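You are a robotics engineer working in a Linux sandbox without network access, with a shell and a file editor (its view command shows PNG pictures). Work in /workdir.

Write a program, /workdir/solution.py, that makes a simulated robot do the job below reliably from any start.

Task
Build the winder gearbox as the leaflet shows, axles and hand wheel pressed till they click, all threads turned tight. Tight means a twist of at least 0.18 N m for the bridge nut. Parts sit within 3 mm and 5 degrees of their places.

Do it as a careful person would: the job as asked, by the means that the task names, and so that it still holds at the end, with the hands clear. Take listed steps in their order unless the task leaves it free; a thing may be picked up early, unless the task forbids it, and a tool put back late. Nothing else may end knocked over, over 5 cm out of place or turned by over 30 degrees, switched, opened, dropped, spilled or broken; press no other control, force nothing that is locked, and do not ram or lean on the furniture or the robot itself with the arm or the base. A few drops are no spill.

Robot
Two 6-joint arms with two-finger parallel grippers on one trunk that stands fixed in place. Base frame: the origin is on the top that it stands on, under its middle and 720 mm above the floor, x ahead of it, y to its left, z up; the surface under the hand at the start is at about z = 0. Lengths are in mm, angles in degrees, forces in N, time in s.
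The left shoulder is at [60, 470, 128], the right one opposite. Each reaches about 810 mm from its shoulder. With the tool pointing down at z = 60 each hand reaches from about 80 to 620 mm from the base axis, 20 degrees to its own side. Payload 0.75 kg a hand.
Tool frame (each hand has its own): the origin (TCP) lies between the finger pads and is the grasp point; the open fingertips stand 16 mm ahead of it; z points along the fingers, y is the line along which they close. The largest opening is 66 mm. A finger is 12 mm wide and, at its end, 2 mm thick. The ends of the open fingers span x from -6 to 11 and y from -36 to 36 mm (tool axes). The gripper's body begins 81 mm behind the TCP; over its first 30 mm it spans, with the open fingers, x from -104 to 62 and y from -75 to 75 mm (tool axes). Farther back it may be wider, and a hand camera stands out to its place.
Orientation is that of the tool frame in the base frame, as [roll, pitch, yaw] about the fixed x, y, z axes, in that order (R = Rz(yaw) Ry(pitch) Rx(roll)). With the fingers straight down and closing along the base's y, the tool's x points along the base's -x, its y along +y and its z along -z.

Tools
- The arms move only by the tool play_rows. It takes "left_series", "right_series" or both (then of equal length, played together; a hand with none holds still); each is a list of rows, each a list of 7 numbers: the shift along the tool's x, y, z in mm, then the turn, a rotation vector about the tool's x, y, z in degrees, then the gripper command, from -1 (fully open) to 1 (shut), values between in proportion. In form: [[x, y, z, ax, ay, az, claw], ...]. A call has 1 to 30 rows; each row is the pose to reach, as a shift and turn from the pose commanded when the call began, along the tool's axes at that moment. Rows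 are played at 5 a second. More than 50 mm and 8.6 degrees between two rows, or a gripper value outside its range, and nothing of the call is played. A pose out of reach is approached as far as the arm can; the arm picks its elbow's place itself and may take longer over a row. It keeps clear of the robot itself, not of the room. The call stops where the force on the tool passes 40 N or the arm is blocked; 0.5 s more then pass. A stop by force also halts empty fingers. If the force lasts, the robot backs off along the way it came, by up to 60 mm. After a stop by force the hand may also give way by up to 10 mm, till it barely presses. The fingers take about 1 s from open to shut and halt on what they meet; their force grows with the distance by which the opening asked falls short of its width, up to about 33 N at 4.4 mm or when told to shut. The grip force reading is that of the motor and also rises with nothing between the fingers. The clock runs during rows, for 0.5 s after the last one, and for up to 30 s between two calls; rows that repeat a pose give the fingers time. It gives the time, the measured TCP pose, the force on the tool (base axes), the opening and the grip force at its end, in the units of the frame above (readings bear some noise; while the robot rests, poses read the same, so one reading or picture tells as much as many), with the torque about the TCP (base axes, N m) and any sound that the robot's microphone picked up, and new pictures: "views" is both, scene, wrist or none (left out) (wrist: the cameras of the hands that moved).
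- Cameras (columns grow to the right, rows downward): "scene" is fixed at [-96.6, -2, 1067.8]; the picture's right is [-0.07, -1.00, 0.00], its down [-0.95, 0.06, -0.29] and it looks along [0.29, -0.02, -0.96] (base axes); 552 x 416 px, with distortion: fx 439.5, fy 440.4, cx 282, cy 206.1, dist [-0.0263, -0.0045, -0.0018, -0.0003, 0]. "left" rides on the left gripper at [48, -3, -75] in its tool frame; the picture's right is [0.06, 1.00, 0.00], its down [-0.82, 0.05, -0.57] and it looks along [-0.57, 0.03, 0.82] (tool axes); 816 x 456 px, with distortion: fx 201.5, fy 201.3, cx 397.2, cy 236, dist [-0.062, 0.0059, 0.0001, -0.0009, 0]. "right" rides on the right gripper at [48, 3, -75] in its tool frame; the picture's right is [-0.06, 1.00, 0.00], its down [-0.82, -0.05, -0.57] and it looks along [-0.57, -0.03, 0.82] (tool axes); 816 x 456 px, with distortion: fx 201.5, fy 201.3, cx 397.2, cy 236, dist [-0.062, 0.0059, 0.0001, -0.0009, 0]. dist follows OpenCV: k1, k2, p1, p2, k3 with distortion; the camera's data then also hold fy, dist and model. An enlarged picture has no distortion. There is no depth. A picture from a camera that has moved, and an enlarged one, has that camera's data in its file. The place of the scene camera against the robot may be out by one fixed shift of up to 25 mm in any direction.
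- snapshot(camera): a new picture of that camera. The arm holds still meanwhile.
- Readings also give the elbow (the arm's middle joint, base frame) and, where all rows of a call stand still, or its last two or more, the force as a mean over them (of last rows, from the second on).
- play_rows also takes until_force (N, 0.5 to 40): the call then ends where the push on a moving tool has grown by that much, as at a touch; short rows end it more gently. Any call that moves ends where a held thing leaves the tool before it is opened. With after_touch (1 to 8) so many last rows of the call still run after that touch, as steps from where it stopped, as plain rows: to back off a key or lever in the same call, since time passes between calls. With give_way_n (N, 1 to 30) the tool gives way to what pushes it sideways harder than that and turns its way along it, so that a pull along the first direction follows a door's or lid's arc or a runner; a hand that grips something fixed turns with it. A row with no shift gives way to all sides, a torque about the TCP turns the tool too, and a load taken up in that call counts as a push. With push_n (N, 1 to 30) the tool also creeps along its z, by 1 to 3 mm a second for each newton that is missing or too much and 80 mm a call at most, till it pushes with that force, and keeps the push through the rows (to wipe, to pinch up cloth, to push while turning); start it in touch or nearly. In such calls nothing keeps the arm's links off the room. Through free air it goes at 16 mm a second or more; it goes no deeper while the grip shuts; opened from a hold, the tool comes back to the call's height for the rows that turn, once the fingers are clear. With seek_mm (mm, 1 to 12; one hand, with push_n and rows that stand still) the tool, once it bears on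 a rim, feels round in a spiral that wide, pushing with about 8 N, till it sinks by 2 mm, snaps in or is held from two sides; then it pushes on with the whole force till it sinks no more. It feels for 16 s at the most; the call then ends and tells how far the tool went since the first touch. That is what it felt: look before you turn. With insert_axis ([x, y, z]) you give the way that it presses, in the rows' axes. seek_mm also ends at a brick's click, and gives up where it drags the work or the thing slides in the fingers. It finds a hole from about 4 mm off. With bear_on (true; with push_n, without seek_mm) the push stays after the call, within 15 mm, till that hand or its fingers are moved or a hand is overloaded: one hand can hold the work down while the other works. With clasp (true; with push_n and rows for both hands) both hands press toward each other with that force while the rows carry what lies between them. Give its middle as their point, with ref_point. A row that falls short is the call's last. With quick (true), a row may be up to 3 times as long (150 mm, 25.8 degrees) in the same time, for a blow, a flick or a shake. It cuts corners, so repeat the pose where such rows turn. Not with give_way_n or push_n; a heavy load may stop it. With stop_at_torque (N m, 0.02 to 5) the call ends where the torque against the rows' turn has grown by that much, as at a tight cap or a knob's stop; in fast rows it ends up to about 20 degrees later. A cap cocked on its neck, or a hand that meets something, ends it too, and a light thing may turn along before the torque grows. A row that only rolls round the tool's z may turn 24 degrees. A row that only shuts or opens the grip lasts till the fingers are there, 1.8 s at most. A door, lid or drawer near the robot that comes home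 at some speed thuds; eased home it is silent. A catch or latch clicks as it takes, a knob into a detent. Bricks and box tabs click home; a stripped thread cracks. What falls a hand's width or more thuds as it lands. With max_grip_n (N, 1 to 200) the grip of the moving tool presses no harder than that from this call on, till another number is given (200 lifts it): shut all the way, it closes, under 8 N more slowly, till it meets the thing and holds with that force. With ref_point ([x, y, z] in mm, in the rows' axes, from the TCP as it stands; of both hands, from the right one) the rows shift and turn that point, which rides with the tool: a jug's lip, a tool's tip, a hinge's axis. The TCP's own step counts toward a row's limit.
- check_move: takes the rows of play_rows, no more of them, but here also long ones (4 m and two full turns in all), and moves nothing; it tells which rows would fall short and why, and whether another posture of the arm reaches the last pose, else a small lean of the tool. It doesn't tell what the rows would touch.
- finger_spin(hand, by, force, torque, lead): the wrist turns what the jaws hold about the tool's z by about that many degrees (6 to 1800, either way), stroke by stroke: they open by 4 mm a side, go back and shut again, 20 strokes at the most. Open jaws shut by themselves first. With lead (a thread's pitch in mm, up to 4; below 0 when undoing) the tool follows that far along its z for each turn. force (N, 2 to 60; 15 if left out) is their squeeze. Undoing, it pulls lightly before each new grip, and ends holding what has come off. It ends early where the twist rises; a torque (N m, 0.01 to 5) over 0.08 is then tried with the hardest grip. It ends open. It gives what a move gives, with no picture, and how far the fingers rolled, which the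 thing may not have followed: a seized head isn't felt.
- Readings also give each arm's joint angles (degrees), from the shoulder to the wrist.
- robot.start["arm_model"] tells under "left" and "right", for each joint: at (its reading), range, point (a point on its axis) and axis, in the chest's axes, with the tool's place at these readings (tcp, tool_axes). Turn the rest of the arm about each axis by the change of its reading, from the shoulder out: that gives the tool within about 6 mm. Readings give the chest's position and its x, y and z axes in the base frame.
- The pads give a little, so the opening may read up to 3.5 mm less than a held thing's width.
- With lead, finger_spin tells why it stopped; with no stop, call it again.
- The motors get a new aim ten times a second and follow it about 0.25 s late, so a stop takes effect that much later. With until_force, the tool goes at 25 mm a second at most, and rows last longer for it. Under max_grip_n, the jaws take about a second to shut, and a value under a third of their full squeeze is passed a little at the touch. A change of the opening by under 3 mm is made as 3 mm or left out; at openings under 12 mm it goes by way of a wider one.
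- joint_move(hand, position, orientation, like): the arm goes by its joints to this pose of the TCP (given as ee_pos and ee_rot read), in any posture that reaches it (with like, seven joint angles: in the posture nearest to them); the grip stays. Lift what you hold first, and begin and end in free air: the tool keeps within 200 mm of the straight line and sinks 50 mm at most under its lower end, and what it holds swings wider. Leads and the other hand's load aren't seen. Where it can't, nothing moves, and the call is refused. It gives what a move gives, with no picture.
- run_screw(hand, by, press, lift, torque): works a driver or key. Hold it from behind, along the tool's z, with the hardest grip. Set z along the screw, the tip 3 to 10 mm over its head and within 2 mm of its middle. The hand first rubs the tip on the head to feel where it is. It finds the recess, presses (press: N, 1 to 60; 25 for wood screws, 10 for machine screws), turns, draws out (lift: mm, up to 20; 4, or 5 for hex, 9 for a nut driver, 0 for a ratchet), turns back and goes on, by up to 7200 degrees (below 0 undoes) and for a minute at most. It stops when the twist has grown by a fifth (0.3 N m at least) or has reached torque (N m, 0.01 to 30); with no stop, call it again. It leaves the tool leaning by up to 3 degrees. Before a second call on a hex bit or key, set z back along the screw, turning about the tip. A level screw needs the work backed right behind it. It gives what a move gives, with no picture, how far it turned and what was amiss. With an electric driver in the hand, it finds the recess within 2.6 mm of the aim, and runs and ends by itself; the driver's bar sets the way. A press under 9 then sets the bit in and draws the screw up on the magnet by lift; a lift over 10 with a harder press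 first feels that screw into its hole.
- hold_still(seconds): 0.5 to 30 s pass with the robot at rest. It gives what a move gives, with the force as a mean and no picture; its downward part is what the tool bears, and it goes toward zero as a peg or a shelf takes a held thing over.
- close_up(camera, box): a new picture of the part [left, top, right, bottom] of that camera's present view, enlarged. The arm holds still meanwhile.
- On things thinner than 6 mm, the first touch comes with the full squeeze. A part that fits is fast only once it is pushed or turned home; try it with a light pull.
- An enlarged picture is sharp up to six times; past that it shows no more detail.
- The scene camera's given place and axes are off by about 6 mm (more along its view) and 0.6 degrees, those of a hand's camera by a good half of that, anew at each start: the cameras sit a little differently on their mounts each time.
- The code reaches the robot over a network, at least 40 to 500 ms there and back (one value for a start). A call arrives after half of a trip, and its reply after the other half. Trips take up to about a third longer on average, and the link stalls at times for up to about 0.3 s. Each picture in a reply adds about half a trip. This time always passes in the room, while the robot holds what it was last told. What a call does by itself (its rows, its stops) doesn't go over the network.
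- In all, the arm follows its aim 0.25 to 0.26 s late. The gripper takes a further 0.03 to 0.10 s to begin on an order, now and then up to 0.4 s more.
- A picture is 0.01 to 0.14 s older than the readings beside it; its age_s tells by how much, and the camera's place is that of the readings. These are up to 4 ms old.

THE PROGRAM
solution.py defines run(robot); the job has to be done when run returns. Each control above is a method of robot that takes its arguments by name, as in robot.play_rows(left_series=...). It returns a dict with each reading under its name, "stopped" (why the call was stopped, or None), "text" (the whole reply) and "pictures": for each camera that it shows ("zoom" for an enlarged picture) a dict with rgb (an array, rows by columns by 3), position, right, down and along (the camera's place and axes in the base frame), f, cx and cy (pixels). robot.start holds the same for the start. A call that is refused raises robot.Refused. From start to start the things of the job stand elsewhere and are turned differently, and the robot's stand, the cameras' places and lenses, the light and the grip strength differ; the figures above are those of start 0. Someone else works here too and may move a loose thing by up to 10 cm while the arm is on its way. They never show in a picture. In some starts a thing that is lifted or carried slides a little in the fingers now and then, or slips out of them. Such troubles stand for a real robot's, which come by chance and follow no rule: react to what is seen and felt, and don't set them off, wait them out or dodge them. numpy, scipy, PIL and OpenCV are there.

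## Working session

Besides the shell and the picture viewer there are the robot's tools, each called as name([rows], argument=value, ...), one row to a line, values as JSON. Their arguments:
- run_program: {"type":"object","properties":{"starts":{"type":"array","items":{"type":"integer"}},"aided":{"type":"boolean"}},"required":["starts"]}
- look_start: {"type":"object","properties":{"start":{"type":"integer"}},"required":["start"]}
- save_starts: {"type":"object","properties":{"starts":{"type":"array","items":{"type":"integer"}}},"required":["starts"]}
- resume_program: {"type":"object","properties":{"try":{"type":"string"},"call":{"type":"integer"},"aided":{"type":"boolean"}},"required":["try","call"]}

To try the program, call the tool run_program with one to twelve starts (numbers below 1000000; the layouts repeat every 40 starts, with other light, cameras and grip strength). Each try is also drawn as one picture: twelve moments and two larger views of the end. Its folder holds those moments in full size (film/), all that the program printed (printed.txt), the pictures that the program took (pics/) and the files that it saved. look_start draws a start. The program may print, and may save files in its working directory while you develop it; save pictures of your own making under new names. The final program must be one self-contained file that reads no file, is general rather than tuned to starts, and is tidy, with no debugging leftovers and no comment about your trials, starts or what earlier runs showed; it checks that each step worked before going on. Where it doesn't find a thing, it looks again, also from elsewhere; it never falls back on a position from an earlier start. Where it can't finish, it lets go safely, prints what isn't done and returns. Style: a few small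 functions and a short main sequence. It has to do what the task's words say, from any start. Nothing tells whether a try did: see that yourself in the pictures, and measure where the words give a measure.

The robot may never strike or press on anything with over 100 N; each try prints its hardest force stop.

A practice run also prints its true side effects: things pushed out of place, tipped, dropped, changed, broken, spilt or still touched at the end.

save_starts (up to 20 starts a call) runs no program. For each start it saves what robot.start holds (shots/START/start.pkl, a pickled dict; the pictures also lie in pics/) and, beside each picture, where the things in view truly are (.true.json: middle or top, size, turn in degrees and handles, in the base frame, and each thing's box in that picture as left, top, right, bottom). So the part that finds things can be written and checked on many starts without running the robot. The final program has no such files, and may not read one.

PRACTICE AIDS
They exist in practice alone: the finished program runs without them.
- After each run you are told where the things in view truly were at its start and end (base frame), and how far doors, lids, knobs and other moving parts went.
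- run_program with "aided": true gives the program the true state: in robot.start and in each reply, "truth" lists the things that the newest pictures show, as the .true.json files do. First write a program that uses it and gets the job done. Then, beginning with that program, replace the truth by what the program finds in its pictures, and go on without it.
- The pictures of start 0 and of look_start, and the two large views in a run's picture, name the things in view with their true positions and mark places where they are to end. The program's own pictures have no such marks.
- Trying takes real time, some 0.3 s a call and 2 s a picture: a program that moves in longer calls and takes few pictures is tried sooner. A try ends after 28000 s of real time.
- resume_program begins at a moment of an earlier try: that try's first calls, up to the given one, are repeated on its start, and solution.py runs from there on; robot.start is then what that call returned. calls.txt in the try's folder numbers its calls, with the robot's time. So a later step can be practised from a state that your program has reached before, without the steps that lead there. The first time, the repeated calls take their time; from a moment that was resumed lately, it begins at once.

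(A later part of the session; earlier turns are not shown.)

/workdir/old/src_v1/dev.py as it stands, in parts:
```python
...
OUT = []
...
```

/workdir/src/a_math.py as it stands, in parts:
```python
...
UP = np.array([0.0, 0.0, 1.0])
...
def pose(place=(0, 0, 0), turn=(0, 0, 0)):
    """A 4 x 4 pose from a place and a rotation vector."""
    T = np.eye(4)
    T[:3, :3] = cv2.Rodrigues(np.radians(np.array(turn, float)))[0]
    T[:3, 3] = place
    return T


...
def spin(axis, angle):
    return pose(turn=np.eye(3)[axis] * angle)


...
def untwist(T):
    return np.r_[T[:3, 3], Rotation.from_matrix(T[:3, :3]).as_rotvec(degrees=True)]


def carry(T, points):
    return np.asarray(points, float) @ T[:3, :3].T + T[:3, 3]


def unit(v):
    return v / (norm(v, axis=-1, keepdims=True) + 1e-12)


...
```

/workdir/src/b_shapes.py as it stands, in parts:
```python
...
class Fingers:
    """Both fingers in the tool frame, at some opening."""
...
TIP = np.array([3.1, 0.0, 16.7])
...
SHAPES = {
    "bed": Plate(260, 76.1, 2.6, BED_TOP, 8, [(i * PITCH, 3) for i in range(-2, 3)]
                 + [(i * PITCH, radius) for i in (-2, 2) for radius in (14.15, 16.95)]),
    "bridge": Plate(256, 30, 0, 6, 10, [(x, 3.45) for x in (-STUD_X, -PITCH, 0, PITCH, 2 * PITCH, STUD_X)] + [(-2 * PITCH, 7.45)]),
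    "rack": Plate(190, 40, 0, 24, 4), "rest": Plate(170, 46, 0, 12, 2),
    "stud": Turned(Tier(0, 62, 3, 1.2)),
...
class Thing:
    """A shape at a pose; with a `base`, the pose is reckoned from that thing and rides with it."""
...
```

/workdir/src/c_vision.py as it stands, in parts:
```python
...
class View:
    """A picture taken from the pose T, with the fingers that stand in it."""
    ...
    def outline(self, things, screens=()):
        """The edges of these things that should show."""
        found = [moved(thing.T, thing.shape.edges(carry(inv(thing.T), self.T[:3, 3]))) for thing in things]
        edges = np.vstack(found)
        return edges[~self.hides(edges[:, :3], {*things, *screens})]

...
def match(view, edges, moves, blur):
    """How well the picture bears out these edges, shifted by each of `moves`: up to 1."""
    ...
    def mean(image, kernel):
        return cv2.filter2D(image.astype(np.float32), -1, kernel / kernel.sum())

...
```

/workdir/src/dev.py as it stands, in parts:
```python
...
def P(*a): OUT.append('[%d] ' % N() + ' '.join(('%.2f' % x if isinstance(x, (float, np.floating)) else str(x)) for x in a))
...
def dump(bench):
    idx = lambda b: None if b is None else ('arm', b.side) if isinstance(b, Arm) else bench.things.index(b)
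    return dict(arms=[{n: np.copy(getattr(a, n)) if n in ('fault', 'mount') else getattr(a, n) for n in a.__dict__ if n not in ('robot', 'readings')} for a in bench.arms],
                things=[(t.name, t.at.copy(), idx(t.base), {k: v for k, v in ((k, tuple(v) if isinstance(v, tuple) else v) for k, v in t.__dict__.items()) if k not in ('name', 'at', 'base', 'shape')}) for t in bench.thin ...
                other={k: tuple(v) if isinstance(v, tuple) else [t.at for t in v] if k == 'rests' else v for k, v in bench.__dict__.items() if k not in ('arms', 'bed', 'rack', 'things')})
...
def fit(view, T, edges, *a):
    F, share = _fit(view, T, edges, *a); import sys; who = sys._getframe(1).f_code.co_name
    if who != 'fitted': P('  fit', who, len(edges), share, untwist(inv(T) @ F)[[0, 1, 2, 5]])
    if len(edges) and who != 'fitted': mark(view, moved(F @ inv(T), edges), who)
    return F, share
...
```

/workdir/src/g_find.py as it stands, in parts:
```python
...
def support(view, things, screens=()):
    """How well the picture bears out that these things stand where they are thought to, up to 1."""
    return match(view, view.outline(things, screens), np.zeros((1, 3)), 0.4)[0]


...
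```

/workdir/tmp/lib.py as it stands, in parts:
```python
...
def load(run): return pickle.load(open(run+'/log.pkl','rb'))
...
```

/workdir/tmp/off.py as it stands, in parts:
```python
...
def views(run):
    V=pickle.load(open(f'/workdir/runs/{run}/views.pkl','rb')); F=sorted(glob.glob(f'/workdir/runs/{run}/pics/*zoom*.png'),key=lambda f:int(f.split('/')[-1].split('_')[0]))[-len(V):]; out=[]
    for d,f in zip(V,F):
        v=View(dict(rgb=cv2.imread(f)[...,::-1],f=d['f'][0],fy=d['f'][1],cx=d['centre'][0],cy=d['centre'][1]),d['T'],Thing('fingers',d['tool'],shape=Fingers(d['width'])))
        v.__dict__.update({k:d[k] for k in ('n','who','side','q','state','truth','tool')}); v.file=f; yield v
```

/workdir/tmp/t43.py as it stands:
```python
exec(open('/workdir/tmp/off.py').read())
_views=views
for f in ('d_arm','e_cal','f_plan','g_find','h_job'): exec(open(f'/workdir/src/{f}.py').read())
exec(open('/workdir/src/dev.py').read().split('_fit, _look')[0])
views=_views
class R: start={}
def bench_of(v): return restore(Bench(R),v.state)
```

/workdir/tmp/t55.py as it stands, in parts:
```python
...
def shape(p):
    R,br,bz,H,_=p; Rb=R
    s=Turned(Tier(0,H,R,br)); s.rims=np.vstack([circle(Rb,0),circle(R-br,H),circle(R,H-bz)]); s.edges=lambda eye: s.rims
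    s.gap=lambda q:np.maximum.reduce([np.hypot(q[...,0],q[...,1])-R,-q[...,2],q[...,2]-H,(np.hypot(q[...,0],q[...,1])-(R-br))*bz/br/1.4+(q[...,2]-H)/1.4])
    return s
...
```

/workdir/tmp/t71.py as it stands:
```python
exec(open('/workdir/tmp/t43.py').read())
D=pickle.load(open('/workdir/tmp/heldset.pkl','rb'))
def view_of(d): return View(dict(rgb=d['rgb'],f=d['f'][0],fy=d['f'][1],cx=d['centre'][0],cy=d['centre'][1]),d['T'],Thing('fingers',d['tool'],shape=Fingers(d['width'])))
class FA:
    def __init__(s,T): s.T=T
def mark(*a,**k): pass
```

View /workdir/tmp/a.png

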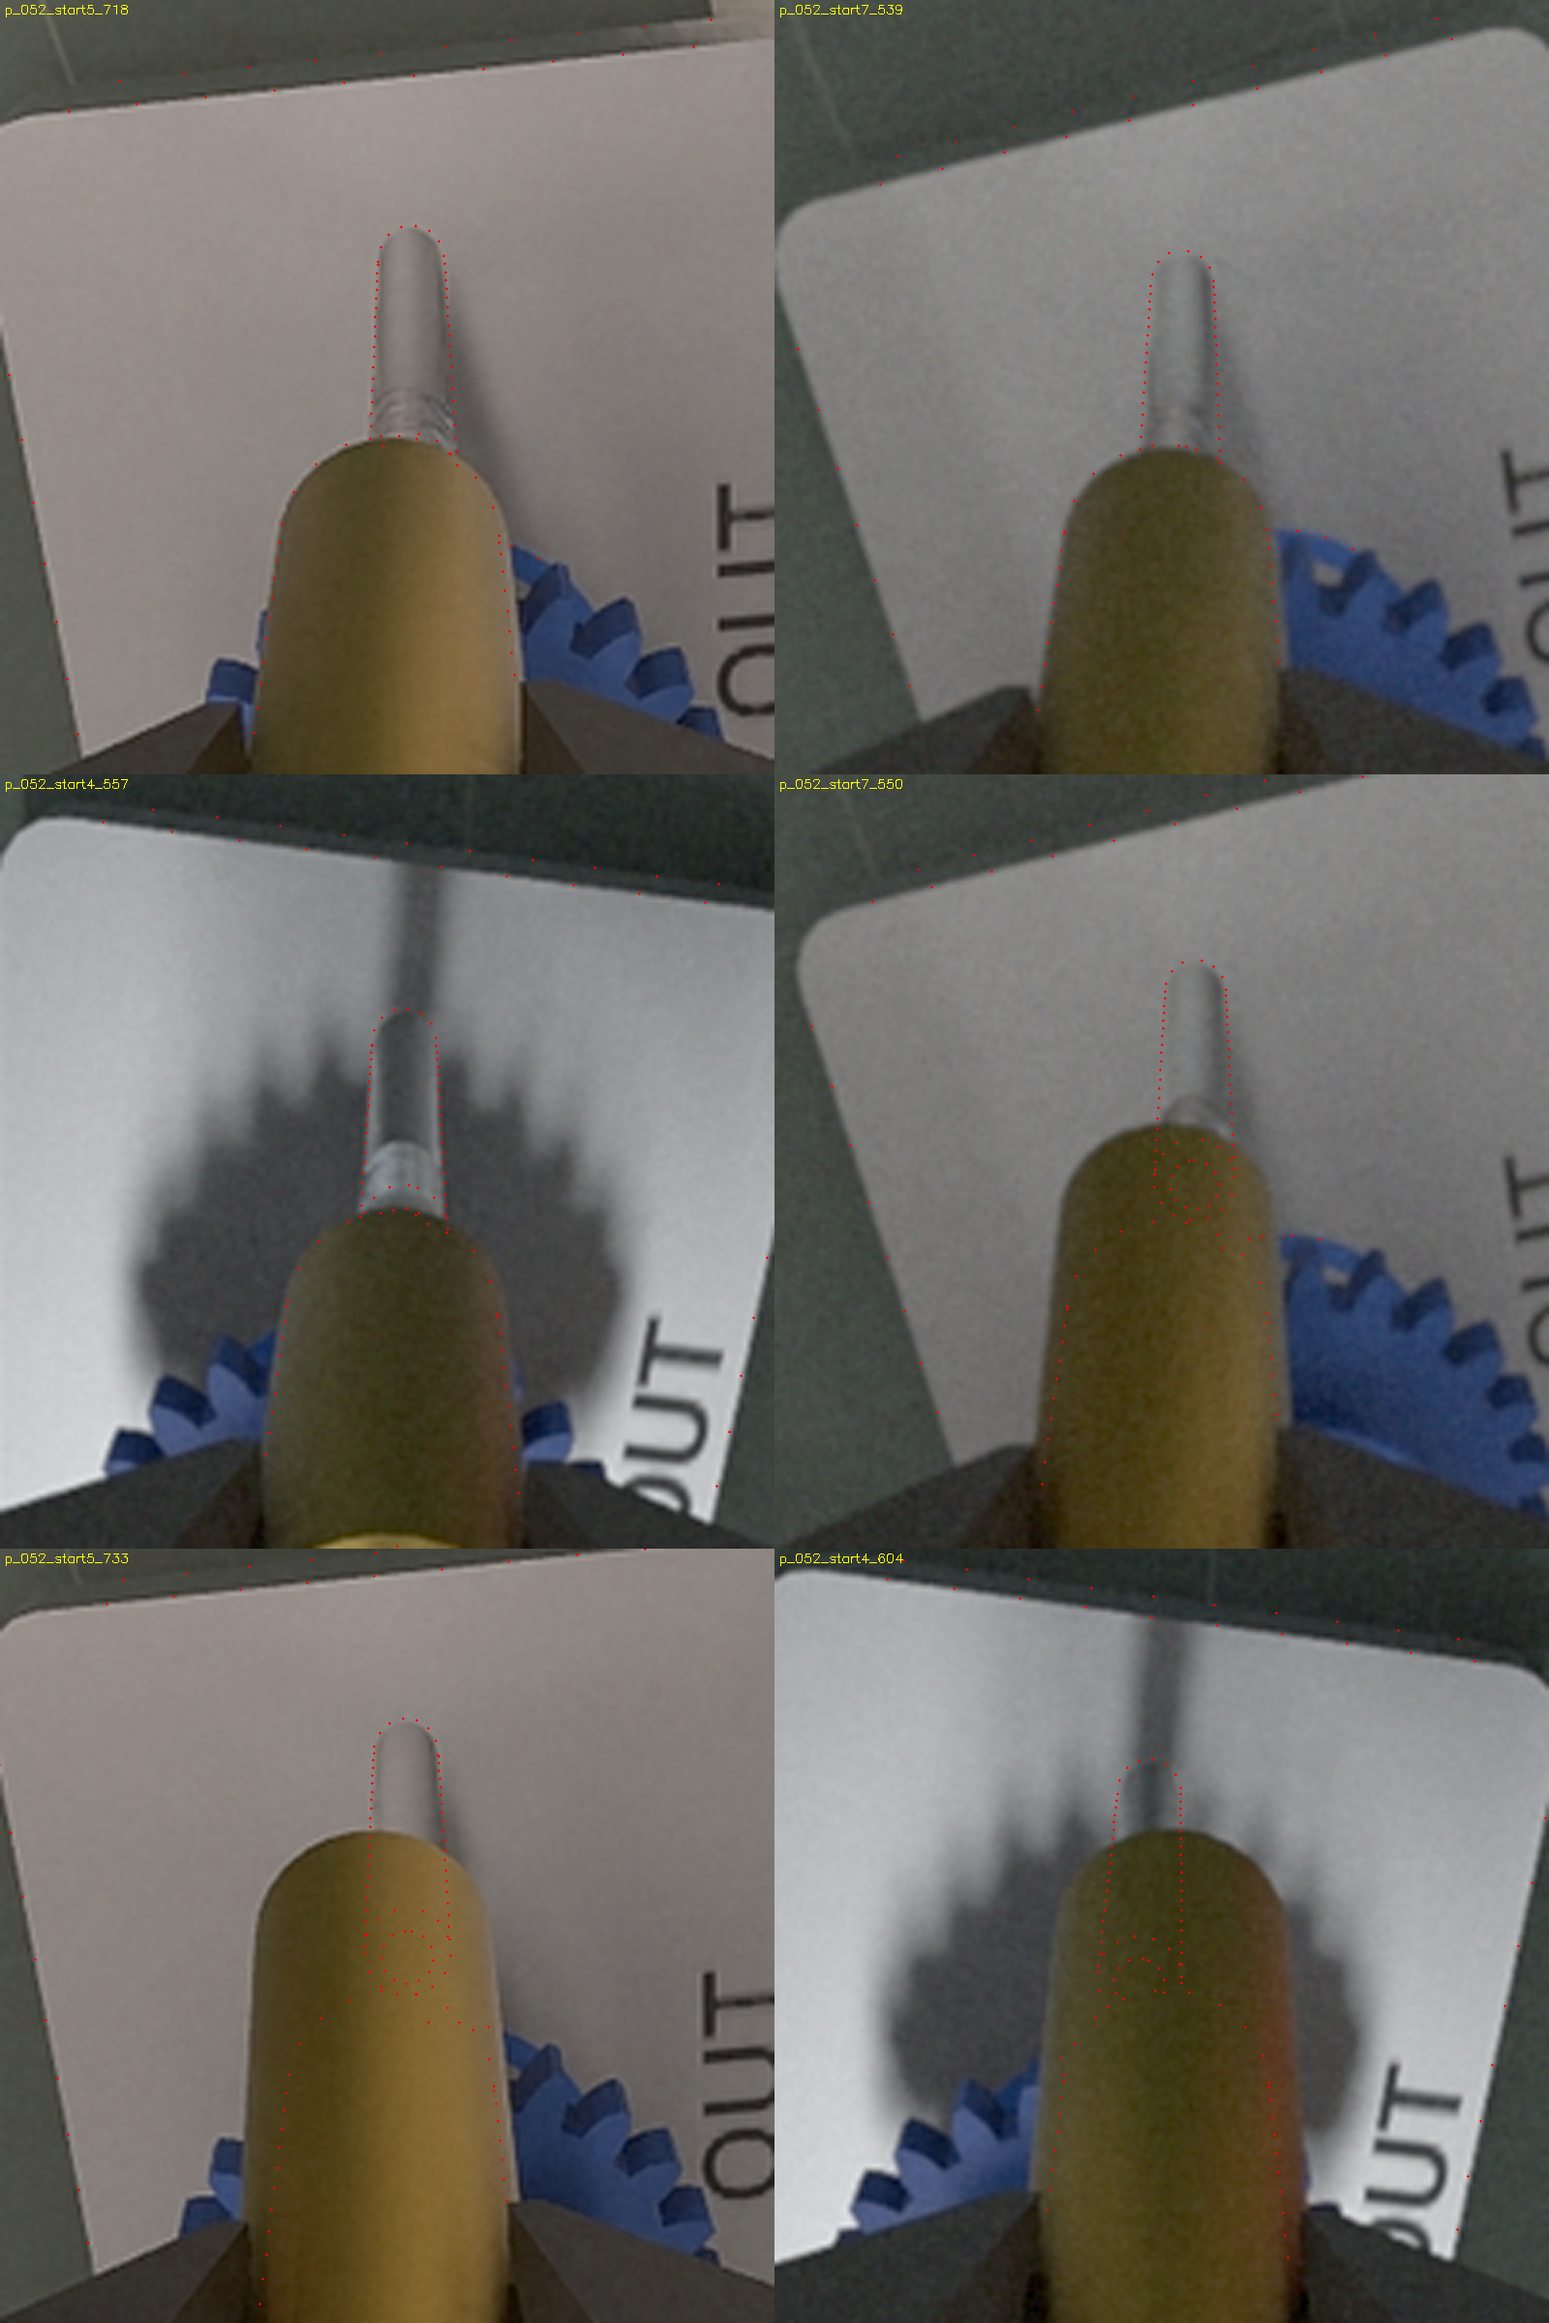

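```bash
cd /workdir && cat > tmp/t111.py <<'EOF'
import re,glob,sys,collections
ENT={'axle':10,'short spacer':54,'medium spacer':54,'long spacer':54,'input gear':54,'pillar':62,'bridge':14,'nut':8}
stat=collections.defaultdict(lambda: collections.Counter())
for r in sorted(sum((glob.glob('runs/%s_start*'%a) for a in sys.argv[1:]),[])):
    step=None; cur=None; out=[]
    for l in open(r+'/out.txt'):
        m=re.search(r"===== Step\(name='([^']*)', x=([-\d.]*), z=([\d.]*), entry=([\d.]*)",l)
        if m: step=(m.group(1),float(m.group(2)),float(m.group(4))-float(m.group(3)))
        m=re.match(r"\[(\d+)\] (enter|coax) \[([^\]]*)\]",l)
        if m and step:
            v=[float(x) for x in m.group(3).split()]
            if m.group(2)=='enter': cur=[step,int(m.group(1)),[]]; out.append(cur)
            cur[2].append((round((v[0]**2+v[1]**2)**.5,1),round(v[2]-step[2],1)))
    for step,n,seq in out:
        lim=-1.2 if step[0]=='nut' else -3.5
        k='direct' if seq[0][1]<lim else 'coaxed' if seq[-1][1]<lim else 'missed'
        stat[step[0]][k]+=1
        if k!='direct': print(r[5:],n,step[0],step[1],k,seq)
for k,v in stat.items(): print(k,dict(v))
EOF
python3 tmp/t111.py 052
```

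```text
052_start1 138 axle 36.35 coaxed [(0.8, -1.7), (0.1, -6.1)]
052_start1 164 axle 0.0 missed [(3.2, -2.8), (2.9, -2.9), (1.5, -2.8), (1.9, -2.6), (0.9, -2.8)]
052_start1 178 axle 0.0 coaxed [(0.6, -3.0), (1.4, -5.5)]
052_start1 205 axle -36.35 missed [(1.5, -1.3), (1.5, -1.3), (1.4, -1.3), (2.1, -1.3), (2.0, -1.4)]
052_start1 214 axle -36.35 coaxed [(1.3, -1.0), (1.2, -1.0), (1.1, -1.0), (1.2, -7.1)]
052_start1 246 axle -72.7 missed [(2.4, -1.0), (2.3, -0.9), (2.3, -1.0), (2.3, -0.9), (2.2, -1.0)]
052_start1 285 short spacer 0.0 missed [(2.2, 2.9), (2.4, 2.7), (2.3, 2.7), (2.4, 2.9), (2.6, 2.5)]
052_start1 297 short spacer 0.0 coaxed [(1.9, -0.2), (3.1, -3.6)]
052_start1 373 long spacer 72.7 missed [(2.5, 1.1), (4.8, 0.9), (6.2, 0.6), (5.3, 0.6), (6.6, 0.8)]
052_start1 471 double gear 0.0 coaxed [(1.4, -3.1), (0.9, -7.2)]
052_start10 85 axle -72.7 coaxed [(0.6, -3.3), (0.1, -5.0)]
052_start10 111 axle -36.35 coaxed [(0.8, -1.6), (1.0, -5.2)]
052_start10 154 axle 0.0 coaxed [(0.6, -3.4), (1.0, -5.9)]
052_start10 203 axle 72.7 coaxed [(1.1, 0.7), (1.1, 0.6), (1.1, 0.6), (1.7, -6.3)]
052_start10 231 short spacer 0.0 coaxed [(1.2, -2.5), (1.6, -3.7)]
052_start10 367 double gear -36.35 coaxed [(2.2, -0.3), (2.1, -0.3), (1.8, -0.4), (3.1, -8.2)]
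052_start10 520 pillar -115.0 coaxed [(5.9, 1.5), (7.1, 1.3), (9.2, 0.7), (6.7, -3.8)]
052_start10 591 bridge 0.0 missed [(1.2, -3.5), (1.2, -3.5), (1.2, -3.5), (1.3, -3.5), (1.2, -3.5)]
052_start11 88 axle 72.7 missed [(0.5, -1.1), (0.8, -1.4), (2.5, -1.7), (2.1, -1.6), (3.7, -1.8)]
052_start11 98 axle 72.7 coaxed [(0.9, -2.2), (1.2, -5.2)]
052_start11 127 axle 36.35 coaxed [(1.5, 0.5), (1.7, 0.4), (2.3, 0.6), (1.1, -6.4)]
052_start11 159 axle 0.0 coaxed [(0.7, -1.7), (0.7, -1.7), (0.7, -1.8), (0.4, -7.0)]
052_start3 126 axle -36.35 coaxed [(2.2, -1.8), (1.5, -4.1)]
052_start3 170 axle 0.0 coaxed [(0.1, -2.2), (0.5, -3.8)]
052_start3 199 axle 36.35 missed [(1.5, -3.5)]
052_start3 227 axle 72.7 coaxed [(2.1, -1.8), (2.7, -1.6), (3.1, -1.7), (2.5, -9.4)]
052_start3 550 pillar 115.0 missed [(3.0, -1.0), (3.0, -1.0), (3.1, -1.0), (3.3, -0.9), (3.3, -1.0)]
052_start4 84 axle -72.7 coaxed [(0.4, -1.8), (0.2, -5.2)]
052_start4 114 axle -36.35 coaxed [(1.6, -0.8), (1.8, -0.8), (1.9, -0.8), (2.6, -8.6)]
052_start4 148 axle 0.0 coaxed [(0.7, -1.5), (0.2, -4.8)]
052_start4 559 pillar 115.0 missed [(2.7, 1.5), (5.4, 1.0), (6.7, 0.6), (7.0, 0.6), (8.0, 0.6)]
052_start4 573 pillar 115.0 missed [(3.5, 2.2), (5.2, 2.2), (6.4, 1.8), (6.3, 1.9), (7.6, 1.5)]
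052_start4 587 pillar 115.0 missed [(1.2, 2.5), (1.2, 2.5), (1.4, 2.4), (1.8, 2.6), (2.5, 2.5)]
052_start4 597 pillar 115.0 missed [(1.4, -0.0), (1.8, -0.1), (2.0, -0.1), (1.5, -0.2), (2.4, -0.3)]
052_start5 183 axle -72.7 missed [(2.5, 0.1), (2.5, -0.0), (2.5, -0.0), (2.6, -0.0), (2.6, -0.0)]
052_start5 534 double gear 0.0 coaxed [(1.1, -3.2), (1.3, -6.8)]
052_start5 726 pillar 115.0 missed [(2.6, 1.5), (7.0, 1.0), (10.0, 0.5), (10.7, 0.7), (12.2, 0.4)]
052_start7 140 axle 36.35 coaxed [(0.5, -1.7), (0.5, -5.3)]
052_start7 185 axle 0.0 coaxed [(0.3, -2.5), (0.5, -5.6)]
052_start7 210 axle -36.35 missed [(2.3, -0.8), (3.1, -0.8), (4.4, -0.8), (2.6, -1.0), (3.6, -0.9)]
052_start7 543 pillar 115.0 missed [(4.4, 1.4), (5.9, 1.3), (8.4, 0.6), (7.9, 0.7), (9.9, 0.3)]
052_start7 554 pillar 115.0 missed [(3.9, 2.3), (5.3, 2.1), (5.6, 2.1), (5.1, 2.2), (6.2, 0.5)]
052_start7 569 pillar 115.0 missed [(2.4, 2.0), (2.7, 1.9), (3.5, 1.8), (3.1, 1.9), (4.2, 1.6)]
052_start7 580 pillar 115.0 coaxed [(3.3, 1.8), (4.0, 1.7), (4.1, 1.7), (0.7, -1.3), (1.1, -4.9)]
052_start9 83 axle 72.7 missed [(3.0, -0.3), (3.5, -0.3), (4.2, -0.4), (4.3, -0.6), (5.1, -0.4)]
052_start9 100 axle 72.7 missed [(2.8, -0.5), (3.0, -0.5), (3.2, -0.5), (2.8, -0.6), (2.8, -0.6)]
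052_start9 184 axle -36.35 missed [(2.4, -0.2), (2.9, -0.3), (2.8, -0.3), (2.7, -0.3), (2.8, -0.3)]
052_start9 250 short spacer 0.0 missed [(3.0, 1.1), (3.3, 1.1), (3.4, 1.1), (3.6, 1.1), (4.0, 1.2)]
052_start9 291 medium spacer 36.35 missed [(2.4, 0.4), (5.6, 0.2), (8.1, 0.2), (6.2, -0.1), (7.6, -0.3)]
axle {'direct': 25, 'coaxed': 18, 'missed': 10}
short spacer {'missed': 2, 'coaxed': 2, 'direct': 6}
medium spacer {'direct': 8, 'missed': 1}
long spacer {'missed': 1, 'direct': 8}
input gear {'direct': 9}
double gear {'direct': 20, 'coaxed': 3}
output gear {'direct': 7}
pillar {'direct': 12, 'coaxed': 2, 'missed': 9}
bridge {'direct': 6, 'missed': 1}
nut {'direct': 8}
```

```bash
cd /workdir && cat > tmp/t112.py <<'EOF'
import re,glob,sys,pickle,numpy as np,collections
np.set_printoptions(suppress=True,precision=2,linewidth=200)
S=collections.defaultdict(list)
for r in sorted(sum((glob.glob('runs/%s_start*'%a) for a in sys.argv[1:]),[])):
    V=pickle.load(open(r+'/views.pkl','rb')); step=None
    for l in open(r+'/out.txt'):
        m=re.search(r"===== Step\(name='([^']*)', x=([-\d.]*), z=([\d.]*), entry=([\d.]*)",l)
        if m: step=(m.group(1),float(m.group(2)),float(m.group(4))-float(m.group(3))); firstone=True
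        m=re.match(r"\[(\d+)\] (enter|down) \[([^\]]*)\]",l)
        if m and step:
            n=int(m.group(1)); x=np.array([float(x) for x in m.group(3).split()])
            v=[v for v in V if v['n']<n and v['who']=='line_up'][-1]
            at=[t[1] for t in v['state']['things'] if isinstance(t[2],tuple)][0]
            o=at[:3,:3]@np.r_[x[:2],0]; t=at[:3,:3]@np.r_[x[3:5],0]
            kind='tube' if 'spacer' in step[0] else step[0]
            dz=x[2]-(step[2] if m.group(2)=='enter' else 0)
            tag='down' if m.group(2)=='down' else 'in' if dz<-3.5 else 'miss'
            if tag=='down' and abs(dz)>3 or np.hypot(*o[:2])>6: continue
            S[kind,tag].append([o[0],o[1],dz,t[0],t[1]])
            if kind=='pillar' and tag!='down': print(r[5:],n,step[1],tag,v['side'],o[:2],dz,t[:2])
for k in sorted(S): a=np.array(S[k]); print(k,len(a),'mean',a.mean(0),'sd',a.std(0))
EOF
python3 tmp/t112.py 052
```

```text
052_start1 557 -115.0 in 1 [ 1.38 -0.26] -6.390000000000001 [0.06 1.26]
052_start1 601 115.0 in -1 [0.62 0.07] -6.850000000000001 [-0.55  0.86]
052_start10 520 -115.0 miss -1 [-5.82  0.84] 1.5 [-0.25  0.23]
052_start10 545 115.0 in 1 [ 1.01 -0.63] -5.960000000000001 [1.53 1.16]
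052_start11 521 -115.0 in 1 [1.45 0.16] -6.189999999999998 [0.29 1.52]
052_start11 563 115.0 in -1 [0.07 0.28] -6.509999999999998 [-0.5   0.87]
052_start3 523 -115.0 in -1 [ 0.85 -0.53] -6.68 [1.44 1.04]
052_start3 550 115.0 miss 1 [-2.97 -0.23] -1.0200000000000031 [-0.39  0.01]
052_start3 562 115.0 in 1 [0.45 0.1 ] -7.189999999999998 [-1.16  1.46]
052_start4 540 -115.0 in -1 [0.04 0.08] -7.009999999999998 [0.11 1.52]
052_start4 559 115.0 miss 1 [-2.6   0.69] 1.5200000000000031 [0.22 0.32]
052_start4 573 115.0 miss 1 [-3.06  1.7 ] 2.180000000000007 [ 0.13 -0.14]
052_start4 587 115.0 miss 1 [0.34 1.14] 2.469999999999999 [0.01 0.35]
052_start4 597 115.0 miss 1 [-1.   -1.05] -0.020000000000003126 [0.47 0.76]
052_start4 610 115.0 in 1 [0.32 1.33] -7.530000000000001 [0.69 1.27]
052_start5 685 -115.0 in 1 [ 0.74 -0.54] -6.210000000000001 [0.69 1.69]
052_start5 726 115.0 miss -1 [-2.55 -0.06] 1.5 [ 0.21 -0.38]
052_start5 736 115.0 in -1 [0.4  0.27] -7.030000000000001 [-0.49  1.42]
052_start7 522 -115.0 in 1 [ 1.35 -0.39] -4.579999999999998 [0.45 1.18]
052_start7 543 115.0 miss -1 [-3.24 -3.02] 1.4299999999999997 [0.12 0.68]
052_start7 554 115.0 miss -1 [-3.67 -1.42] 2.3400000000000034 [-0.07 -0.2 ]
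052_start7 569 115.0 miss -1 [-1.96 -1.32] 2.0400000000000063 [-0.13  0.53]
052_start7 580 115.0 miss -1 [-3.12 -1.  ] 1.75 [-0.18  0.38]
('axle', 'down') 40 mean [-0.21  0.1   0.78  0.   -0.03] sd [0.73 0.27 0.83 0.15 0.18]
('axle', 'in') 26 mean [ 0.24  0.05 -5.25 -0.12  0.59] sd [0.58 0.29 0.75 0.48 0.38]
('axle', 'miss') 27 mean [-0.43  0.07 -1.43  0.04  0.18] sd [1.39 0.76 1.05 0.25 0.4 ]
('bridge', 'down') 4 mean [-0.37 -0.26 -0.47 -0.05 -0.01] sd [0.5  0.21 0.59 0.06 0.17]
('bridge', 'in') 6 mean [ 0.33  0.11 -6.72  0.19  0.8 ] sd [0.74 0.51 1.26 0.61 0.75]
('bridge', 'miss') 1 mean [-0.49 -1.07 -3.48  0.43  0.89] sd [0. 0. 0. 0. 0.]
('double gear', 'down') 20 mean [-0.12 -0.01 -0.42 -0.01  0.05] sd [0.41 0.45 0.41 0.09 0.16]
('double gear', 'in') 20 mean [ 0.38  0.25 -6.26 -0.23  1.02] sd [0.81 0.45 1.04 0.61 0.74]
('double gear', 'miss') 3 mean [-0.95 -0.92 -2.19  0.24  0.24] sd [0.35 0.85 1.33 0.37 0.1 ]
('input gear', 'in') 9 mean [ 0.36 -0.06 -6.16 -0.1   1.28] sd [1.3  0.81 1.25 0.29 0.41]
('nut', 'miss') 8 mean [ 0.11 -0.07 -2.26 -0.02  0.97] sd [0.94 0.46 0.31 0.31 0.34]
('output gear', 'down') 7 mean [-0.08 -0.05 -0.36 -0.01 -0.01] sd [0.57 0.5  0.21 0.12 0.17]
('output gear', 'in') 7 mean [ 1.29  0.34 -6.41 -0.2   1.47] sd [0.92 0.98 0.83 0.74 0.22]
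('pillar', 'down') 11 mean [-0.19  0.17  0.82 -0.05 -0.05] sd [1.36 0.33 0.65 0.12 0.36]
('pillar', 'in') 12 mean [ 0.72 -0.01 -6.51  0.21  1.27] sd [0.47 0.51 0.73 0.78 0.25]
('pillar', 'miss') 11 mean [-2.7  -0.34  1.43  0.01  0.23] sd [1.48 1.32 1.   0.23 0.35]
('tube', 'down') 23 mean [ 0.02  0.12  0.71 -0.08  0.06] sd [0.46 0.32 0.82 0.14 0.18]
('tube', 'in') 22 mean [ 0.11 -0.01 -5.9   0.12  0.9 ] sd [1.   0.59 0.97 0.7  0.45]
('tube', 'miss') 6 mean [-1.82  0.66  0.46  0.07 -0.08] sd [0.55 1.06 1.63 0.1  0.31]
```

```bash
cd /workdir && cat tmp/t75.py; ls runs | tr '\n' ' '
```

```text
exec(open('/workdir/tmp/t71.py').read())
if len(sys.argv)>1: ACROSS,ALONG,TILT=eval(sys.argv[1])
E=[];t0=time.time()
for d in D:
    v=view_of(d); arm=FA(d['tool']); part=Thing(d['name'],d['at'].copy(),arm); OUT.clear(); see_held(v,part)
    c=UP*part.shape.height/2; mv=carry(part.at,c)-carry(d['at'],c); rot=untwist(part.at@inv(d['at']))[3:]
    if d['err'] is not None: E.append(np.r_[d['err'],d['err']-mv])
    if norm(mv)>1.5 or norm(rot[:2])>1.5 or "gear" in d["name"] or (d['err'] is not None and abs(d['err']-mv)[0]>2): print(d['run'][9:],d['n'],d['name'],d['lean'],OUT[-1].split()[2:4],'mv',mv.round(1),'rot',rot.round(1),'true',None if d['err'] is None else d['err'].round(1))
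E=np.array(E); print(np.sqrt((E**2).mean(0)),E.mean(0),(time.time()-t0)/len(D))
002_start1 004_start3 005_start0 006_start0 006_start2 006_start26 007_start2 007_start26 008_start1 008_start12 008_start21 008_start24 008_start27 008_start3 008_start39 008_start7 009_start21 010_start0 011_start0 012_start0 013_start0 014_start0 014_start2 014_start21 014_start26 015_start0 016_start0 017_start0 018_start0 019_start0 020_start0 021_start0 022_start0 023_start0 024_start0 025_start0 026_start0 027_start0 028_start0 029_start0 030_start0 031_start0 032_start0 033_start0 034_start0 035_start1 035_start12 035_start15 035_start21 035_start24 035_start3 035_start30 035_start39 035_start5 035_start8 036_start1 036_start12 036_start30 036_start8 037_start12 038_start12 039_start1 039_start12 039_start30 039_start8 040_start12 041_start12 042_start12 043_start12 044_start12 045_start12 046_start12 047_start12 048_start1 048_start2 048_start3 048_start4 048_start5 048_start6 048_start7 048_start8 049_start7 050_start2 051_start2 052_start1 052_start10 052_start11 052_start3 052_start4 052_start5 052_start7 052_start9 053_start11 054_start11 055_start11 056_start11 057_start11 058_start11 059_start11 060_start11 061_start11 062_start11 063_start11 064_start11 065_start11 066_start11 067_start11 068_start11 069_start11 070_start11 071_start11 072_start11 073_start11 074_start11 075_start11 076_start11 077_start11 078_start11 079_start11 080_start11 081_start11 082_start11 
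```

```bash
cd /workdir && cat tmp/t71.py; cat > tmp/t113.py <<'EOF'
# collect line_up views of batches, with truth of held part
exec(open('/workdir/tmp/t43.py').read())
D=[]
for r in sorted(sum((glob.glob('/workdir/runs/%s_start*'%a) for a in sys.argv[1:]),[])):
    run=r.split('/')[-1]
    V=pickle.load(open(r+'/views.pkl','rb')); F=sorted(glob.glob(r+'/pics/*zoom*.png'),key=lambda f:int(f.split('/')[-1].split('_')[0]))[-len(V):]
    for d,f in zip(V,F):
        if d['who'] not in ('line_up','enter','set_down'): continue
        held=[t for t in d['state']['things'] if isinstance(t[2],tuple)]
        if not held: continue
        name,at=held[0][:2]; c=carry(d['tool']@at,UP*SHAPES[name].height/2)
        tr=[t for t in d['truth'] or [] if name in t['name'] and norm(np.array(t['centre'])-c)<18]
        D.append(dict(run=run,n=d['n'],who=d['who'],name=name,at=at,tool=d['tool'],T=d['T'],f=d['f'],centre=d['centre'],width=d['width'],file=f,tilt=tr[0]['tilt'] if tr else None,z=tr[0]['centre'][2] if tr else None))
pickle.dump(D,open('/workdir/tmp/held.pkl','wb')); print(len(D))
EOF
python3 tmp/t113.py 048 052
```

```text
exec(open('/workdir/tmp/t43.py').read())
D=pickle.load(open('/workdir/tmp/heldset.pkl','rb'))
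def view_of(d): return View(dict(rgb=d['rgb'],f=d['f'][0],fy=d['f'][1],cx=d['centre'][0],cy=d['centre'][1]),d['T'],Thing('fingers',d['tool'],shape=Fingers(d['width'])))
class FA:
    def __init__(s,T): s.T=T
def mark(*a,**k): pass
371
```

```bash
cd /workdir && cat > tmp/t114.py <<'EOF'
exec(open('/workdir/tmp/t43.py').read())
D=pickle.load(open('/workdir/tmp/held.pkl','rb'))
def view_of(d): return View(dict(rgb=cv2.imread(d['file'])[...,::-1],f=d['f'][0],fy=d['f'][1],cx=d['centre'][0],cy=d['centre'][1]),d['T'],Thing('fingers',d['tool'],shape=Fingers(d['width'])))
class FA:
    def __init__(s,T): s.T=T
def mark(*a,**k): pass
if len(sys.argv)>2: exec(open(sys.argv[2]).read())
names=sys.argv[1].split(','); E={}; t0=time.time(); k=0
for d in D:
    if not any(n in d['name'] for n in names): continue
    v=view_of(d); part=Thing(d['name'],d['at'].copy(),FA(d['tool'])); OUT.clear(); see_held(v,part); k+=1
    tilt=np.degrees(np.arccos(min(1,part.T[2,2]))); mv=(part.at-d['at'])[:3,3]; rot=untwist(part.at@inv(d['at']))[3:]
    dz=None if d['z'] is None else carry(part.T,UP*part.shape.height/2)[2]-d['z']
    if d['tilt'] is not None: E.setdefault(d['name'],[]).append((tilt-d['tilt'],dz))
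    if norm(mv)>2.5 or norm(rot[:2])>1.4 or d['tilt'] is not None and abs(tilt-d['tilt'])>2.2: print(d['run'],d['n'],d['name'],OUT[-1].split()[2:4],'mv',mv.round(1),'rot',rot[1].round(1),'tilt %.1f'%tilt,'true',d['tilt'],'dz',None if dz is None else round(dz,1))
for n,e in E.items(): e=np.array(e); print(n,len(e),'mean',e.mean(0),'rms',np.sqrt((e**2).mean(0)))
print((time.time()-t0)/k)
EOF
cat > tmp/v1.py <<'EOF'
def see_held(view, part):
    hand, options = part.base.T, []
    before = part.at
    moves = np.array(list(product(np.arange(-7, 7.1, 0.5), [0], range(-9, 10)))) @ hand[:3, :3].T
    costs = norm(moves, axis=1) / 33 + (moves @ unit(part.place - view.T[:3, 3]) / 12) ** 2
    costs *= 1 if part.name in ("axle", "nut", "short spacer") else 0.25
    tall = part.name in ("pillar", "long spacer", "medium spacer")
    for tilt, turn in product(np.arange(-18, 19, 1.5 if tall else 3), part.shape.turns if part.shape.toothed else [0]):
        guess = Thing(part.name, hand @ pose(TIP, (0, tilt, 0)) @ pose(-TIP) @ part.at @ spin(2, turn))
        edges = view.outline([guess])
        foot = edges[carry(inv(guess.T), edges[:, :3])[:, 2] < 0.2]
        scores = match(view, np.vstack([edges] + [foot] * 6 * tall), moves, 0.4) - costs
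        options.append((scores.max() - abs(tilt) / (100 if tall else 50), pose(moves[scores.argmax()]) @ guess.T))
    score, T = max(options, key=first)
    part.T = fit(view, T, view.outline([Thing(part.name, T)]), np.array([0.5, 0.5, 0.2, 0.3, 0.3, 3]), (0.8, 0.6, 0.4))[0]
    P('held', support(view, [part]), score, untwist(part.at @ inv(before))[3:], (part.at - before)[:3, 3])
EOF
(python3 tmp/t114.py pillar,spacer > /tmp/o1.txt &  python3 tmp/t114.py pillar,spacer tmp/v1.py > /tmp/o2.txt; wait); cat /tmp/o1.txt; echo; cat /tmp/o2.txt
```

```text
048_start2 570 pillar ['0.80', '0.76'] mv [ 2.  -0.1 -0. ] rot 3.0 tilt 2.7 true 4 dz 1.0
052_start1 380 long spacer ['0.76', '0.58'] mv [ 2.9 -0.1 -0.6] rot 9.0 tilt 8.7 true 12 dz 0.1
052_start10 226 short spacer ['0.57', '0.54'] mv [-0.8 -0.1 -0. ] rot -0.0 tilt 0.1 true 3 dz 1.9
052_start4 566 pillar ['0.67', '0.68'] mv [-0.1  0.  -1. ] rot 0.0 tilt 0.4 true 8 dz 1.6
052_start4 580 pillar ['0.70', '0.71'] mv [-0.  0. -0.] rot 0.0 tilt 0.6 true 9 dz 1.2
052_start4 595 pillar ['0.69', '0.68'] mv [-0.8 -0.1 -0. ] rot 0.1 tilt 0.6 true 10 dz -0.8
052_start4 604 pillar ['0.65', '0.66'] mv [-0.6 -0.   1. ] rot 0.1 tilt 0.5 true 11 dz -2.2
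052_start5 733 pillar ['0.72', '0.68'] mv [-2.4  0.1  2. ] rot -0.0 tilt 0.4 true 12 dz -1.1
052_start7 265 short spacer ['0.56', '0.57'] mv [ 2.4 -0.   1. ] rot -0.0 tilt 0.1 true 0 dz -0.7
052_start7 550 pillar ['0.71', '0.70'] mv [-0.5  0.  -1. ] rot 0.0 tilt 0.6 true 8 dz 0.8
052_start7 561 pillar ['0.71', '0.71'] mv [-0.  0. -0.] rot 0.0 tilt 0.4 true 9 dz 0.7
052_start7 576 pillar ['0.70', '0.63'] mv [ 1.2 -0.1  0. ] rot 3.0 tilt 2.6 true 16 dz -0.2
052_start9 298 medium spacer ['0.70', '0.62'] mv [ 1.1  0.  -1. ] rot 3.0 tilt 3.0 true 8 dz 0.7
short spacer 16 mean [-0.18  0.75] rms [0.82 1.17]
medium spacer 16 mean [-0.19 -0.05] rms [1.27 0.91]
long spacer 17 mean [-0.06  0.25] rms [0.86 0.68]
pillar 45 mean [-1.81  0.47] rms [4.16 1.16]
0.171179195667835

048_start2 570 pillar ['0.81', '0.83'] mv [ 2.8 -0.  -1.1] rot 3.1 tilt 2.9 true 4 dz 2.0
048_start5 345 long spacer ['0.84', '0.82'] mv [-1.1  0.   1.1] rot -1.5 tilt 1.7 true 0 dz -1.1
048_start6 227 medium spacer ['0.66', '0.71'] mv [-2.3  0.1  3. ] rot 0.0 tilt 0.1 true 0 dz -2.3
052_start1 380 long spacer ['0.75', '0.59'] mv [ 3.5  0.  -1.5] rot 9.0 tilt 8.7 true 12 dz 0.8
052_start10 226 short spacer ['0.57', '0.54'] mv [-0.8 -0.1 -0. ] rot -0.0 tilt 0.1 true 3 dz 1.9
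052_start11 279 long spacer ['0.75', '0.77'] mv [-0.2 -0.   0. ] rot -1.5 tilt 1.3 true 0 dz 1.2
052_start3 540 pillar ['0.77', '0.77'] mv [ 1.2 -0.1 -3. ] rot 0.0 tilt 0.1 true 0 dz -0.4
052_start4 305 medium spacer ['0.67', '0.68'] mv [-1.8 -0.   1.9] rot -1.4 tilt 1.5 true 0 dz -1.7
052_start4 325 long spacer ['0.70', '0.69'] mv [ 0.  -0.  -0.1] rot -1.4 tilt 1.4 true 1 dz 1.7
052_start4 521 pillar ['0.82', '0.83'] mv [ 1.6  0.1 -2. ] rot 0.0 tilt 0.1 true 1 dz 2.2
052_start4 566 pillar ['0.79', '0.77'] mv [ 5.4  0.1 -0.2] rot 7.6 tilt 7.7 true 8 dz 0.7
052_start4 580 pillar ['0.85', '0.77'] mv [ 6.4 -0.   0.7] rot 9.0 tilt 9.3 true 9 dz 0.2
052_start4 595 pillar ['0.86', '0.75'] mv [ 7.4 -0.1 -0.4] rot 10.5 tilt 10.7 true 10 dz -0.8
052_start4 604 pillar ['0.88', '0.77'] mv [ 9.3  0.1 -0.4] rot 12.0 tilt 12.3 true 11 dz -1.4
052_start5 304 long spacer ['0.77', '0.80'] mv [-0.7  0.   0. ] rot -1.5 tilt 1.5 true 0 dz 0.2
052_start5 733 pillar ['0.86', '0.77'] mv [ 8.2 -0.1 -0.7] rot 12.0 tilt 11.8 true 12 dz 1.1
052_start7 265 short spacer ['0.56', '0.57'] mv [ 2.4 -0.   1. ] rot -0.0 tilt 0.1 true 0 dz -0.7
052_start7 550 pillar ['0.83', '0.79'] mv [ 5.7  0.  -0.3] rot 8.9 tilt 8.4 true 8 dz -0.1
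052_start7 561 pillar ['0.83', '0.77'] mv [ 6.2 -0.1  0.7] rot 9.0 tilt 8.6 true 9 dz -0.3
052_start7 576 pillar ['0.89', '0.74'] mv [10.6 -0.2 -0.8] rot 15.1 tilt 14.7 true 16 dz -0.2
052_start9 289 medium spacer ['0.74', '0.76'] mv [-0.6 -0.1  0. ] rot -3.0 tilt 3.2 true 0 dz 1.4
052_start9 298 medium spacer ['0.71', '0.71'] mv [0.4 0.2 0.9] rot 4.5 tilt 4.5 true 8 dz -1.2
short spacer 16 mean [-0.18  0.75] rms [0.82 1.17]
medium spacer 16 mean [ 0.17 -0.47] rms [1.27 1.22]
long spacer 17 mean [0.21 0.41] rms [1.05 0.85]
pillar 45 mean [-0.09  0.65] rms [0.53 1.24]
0.4450006307439601
```

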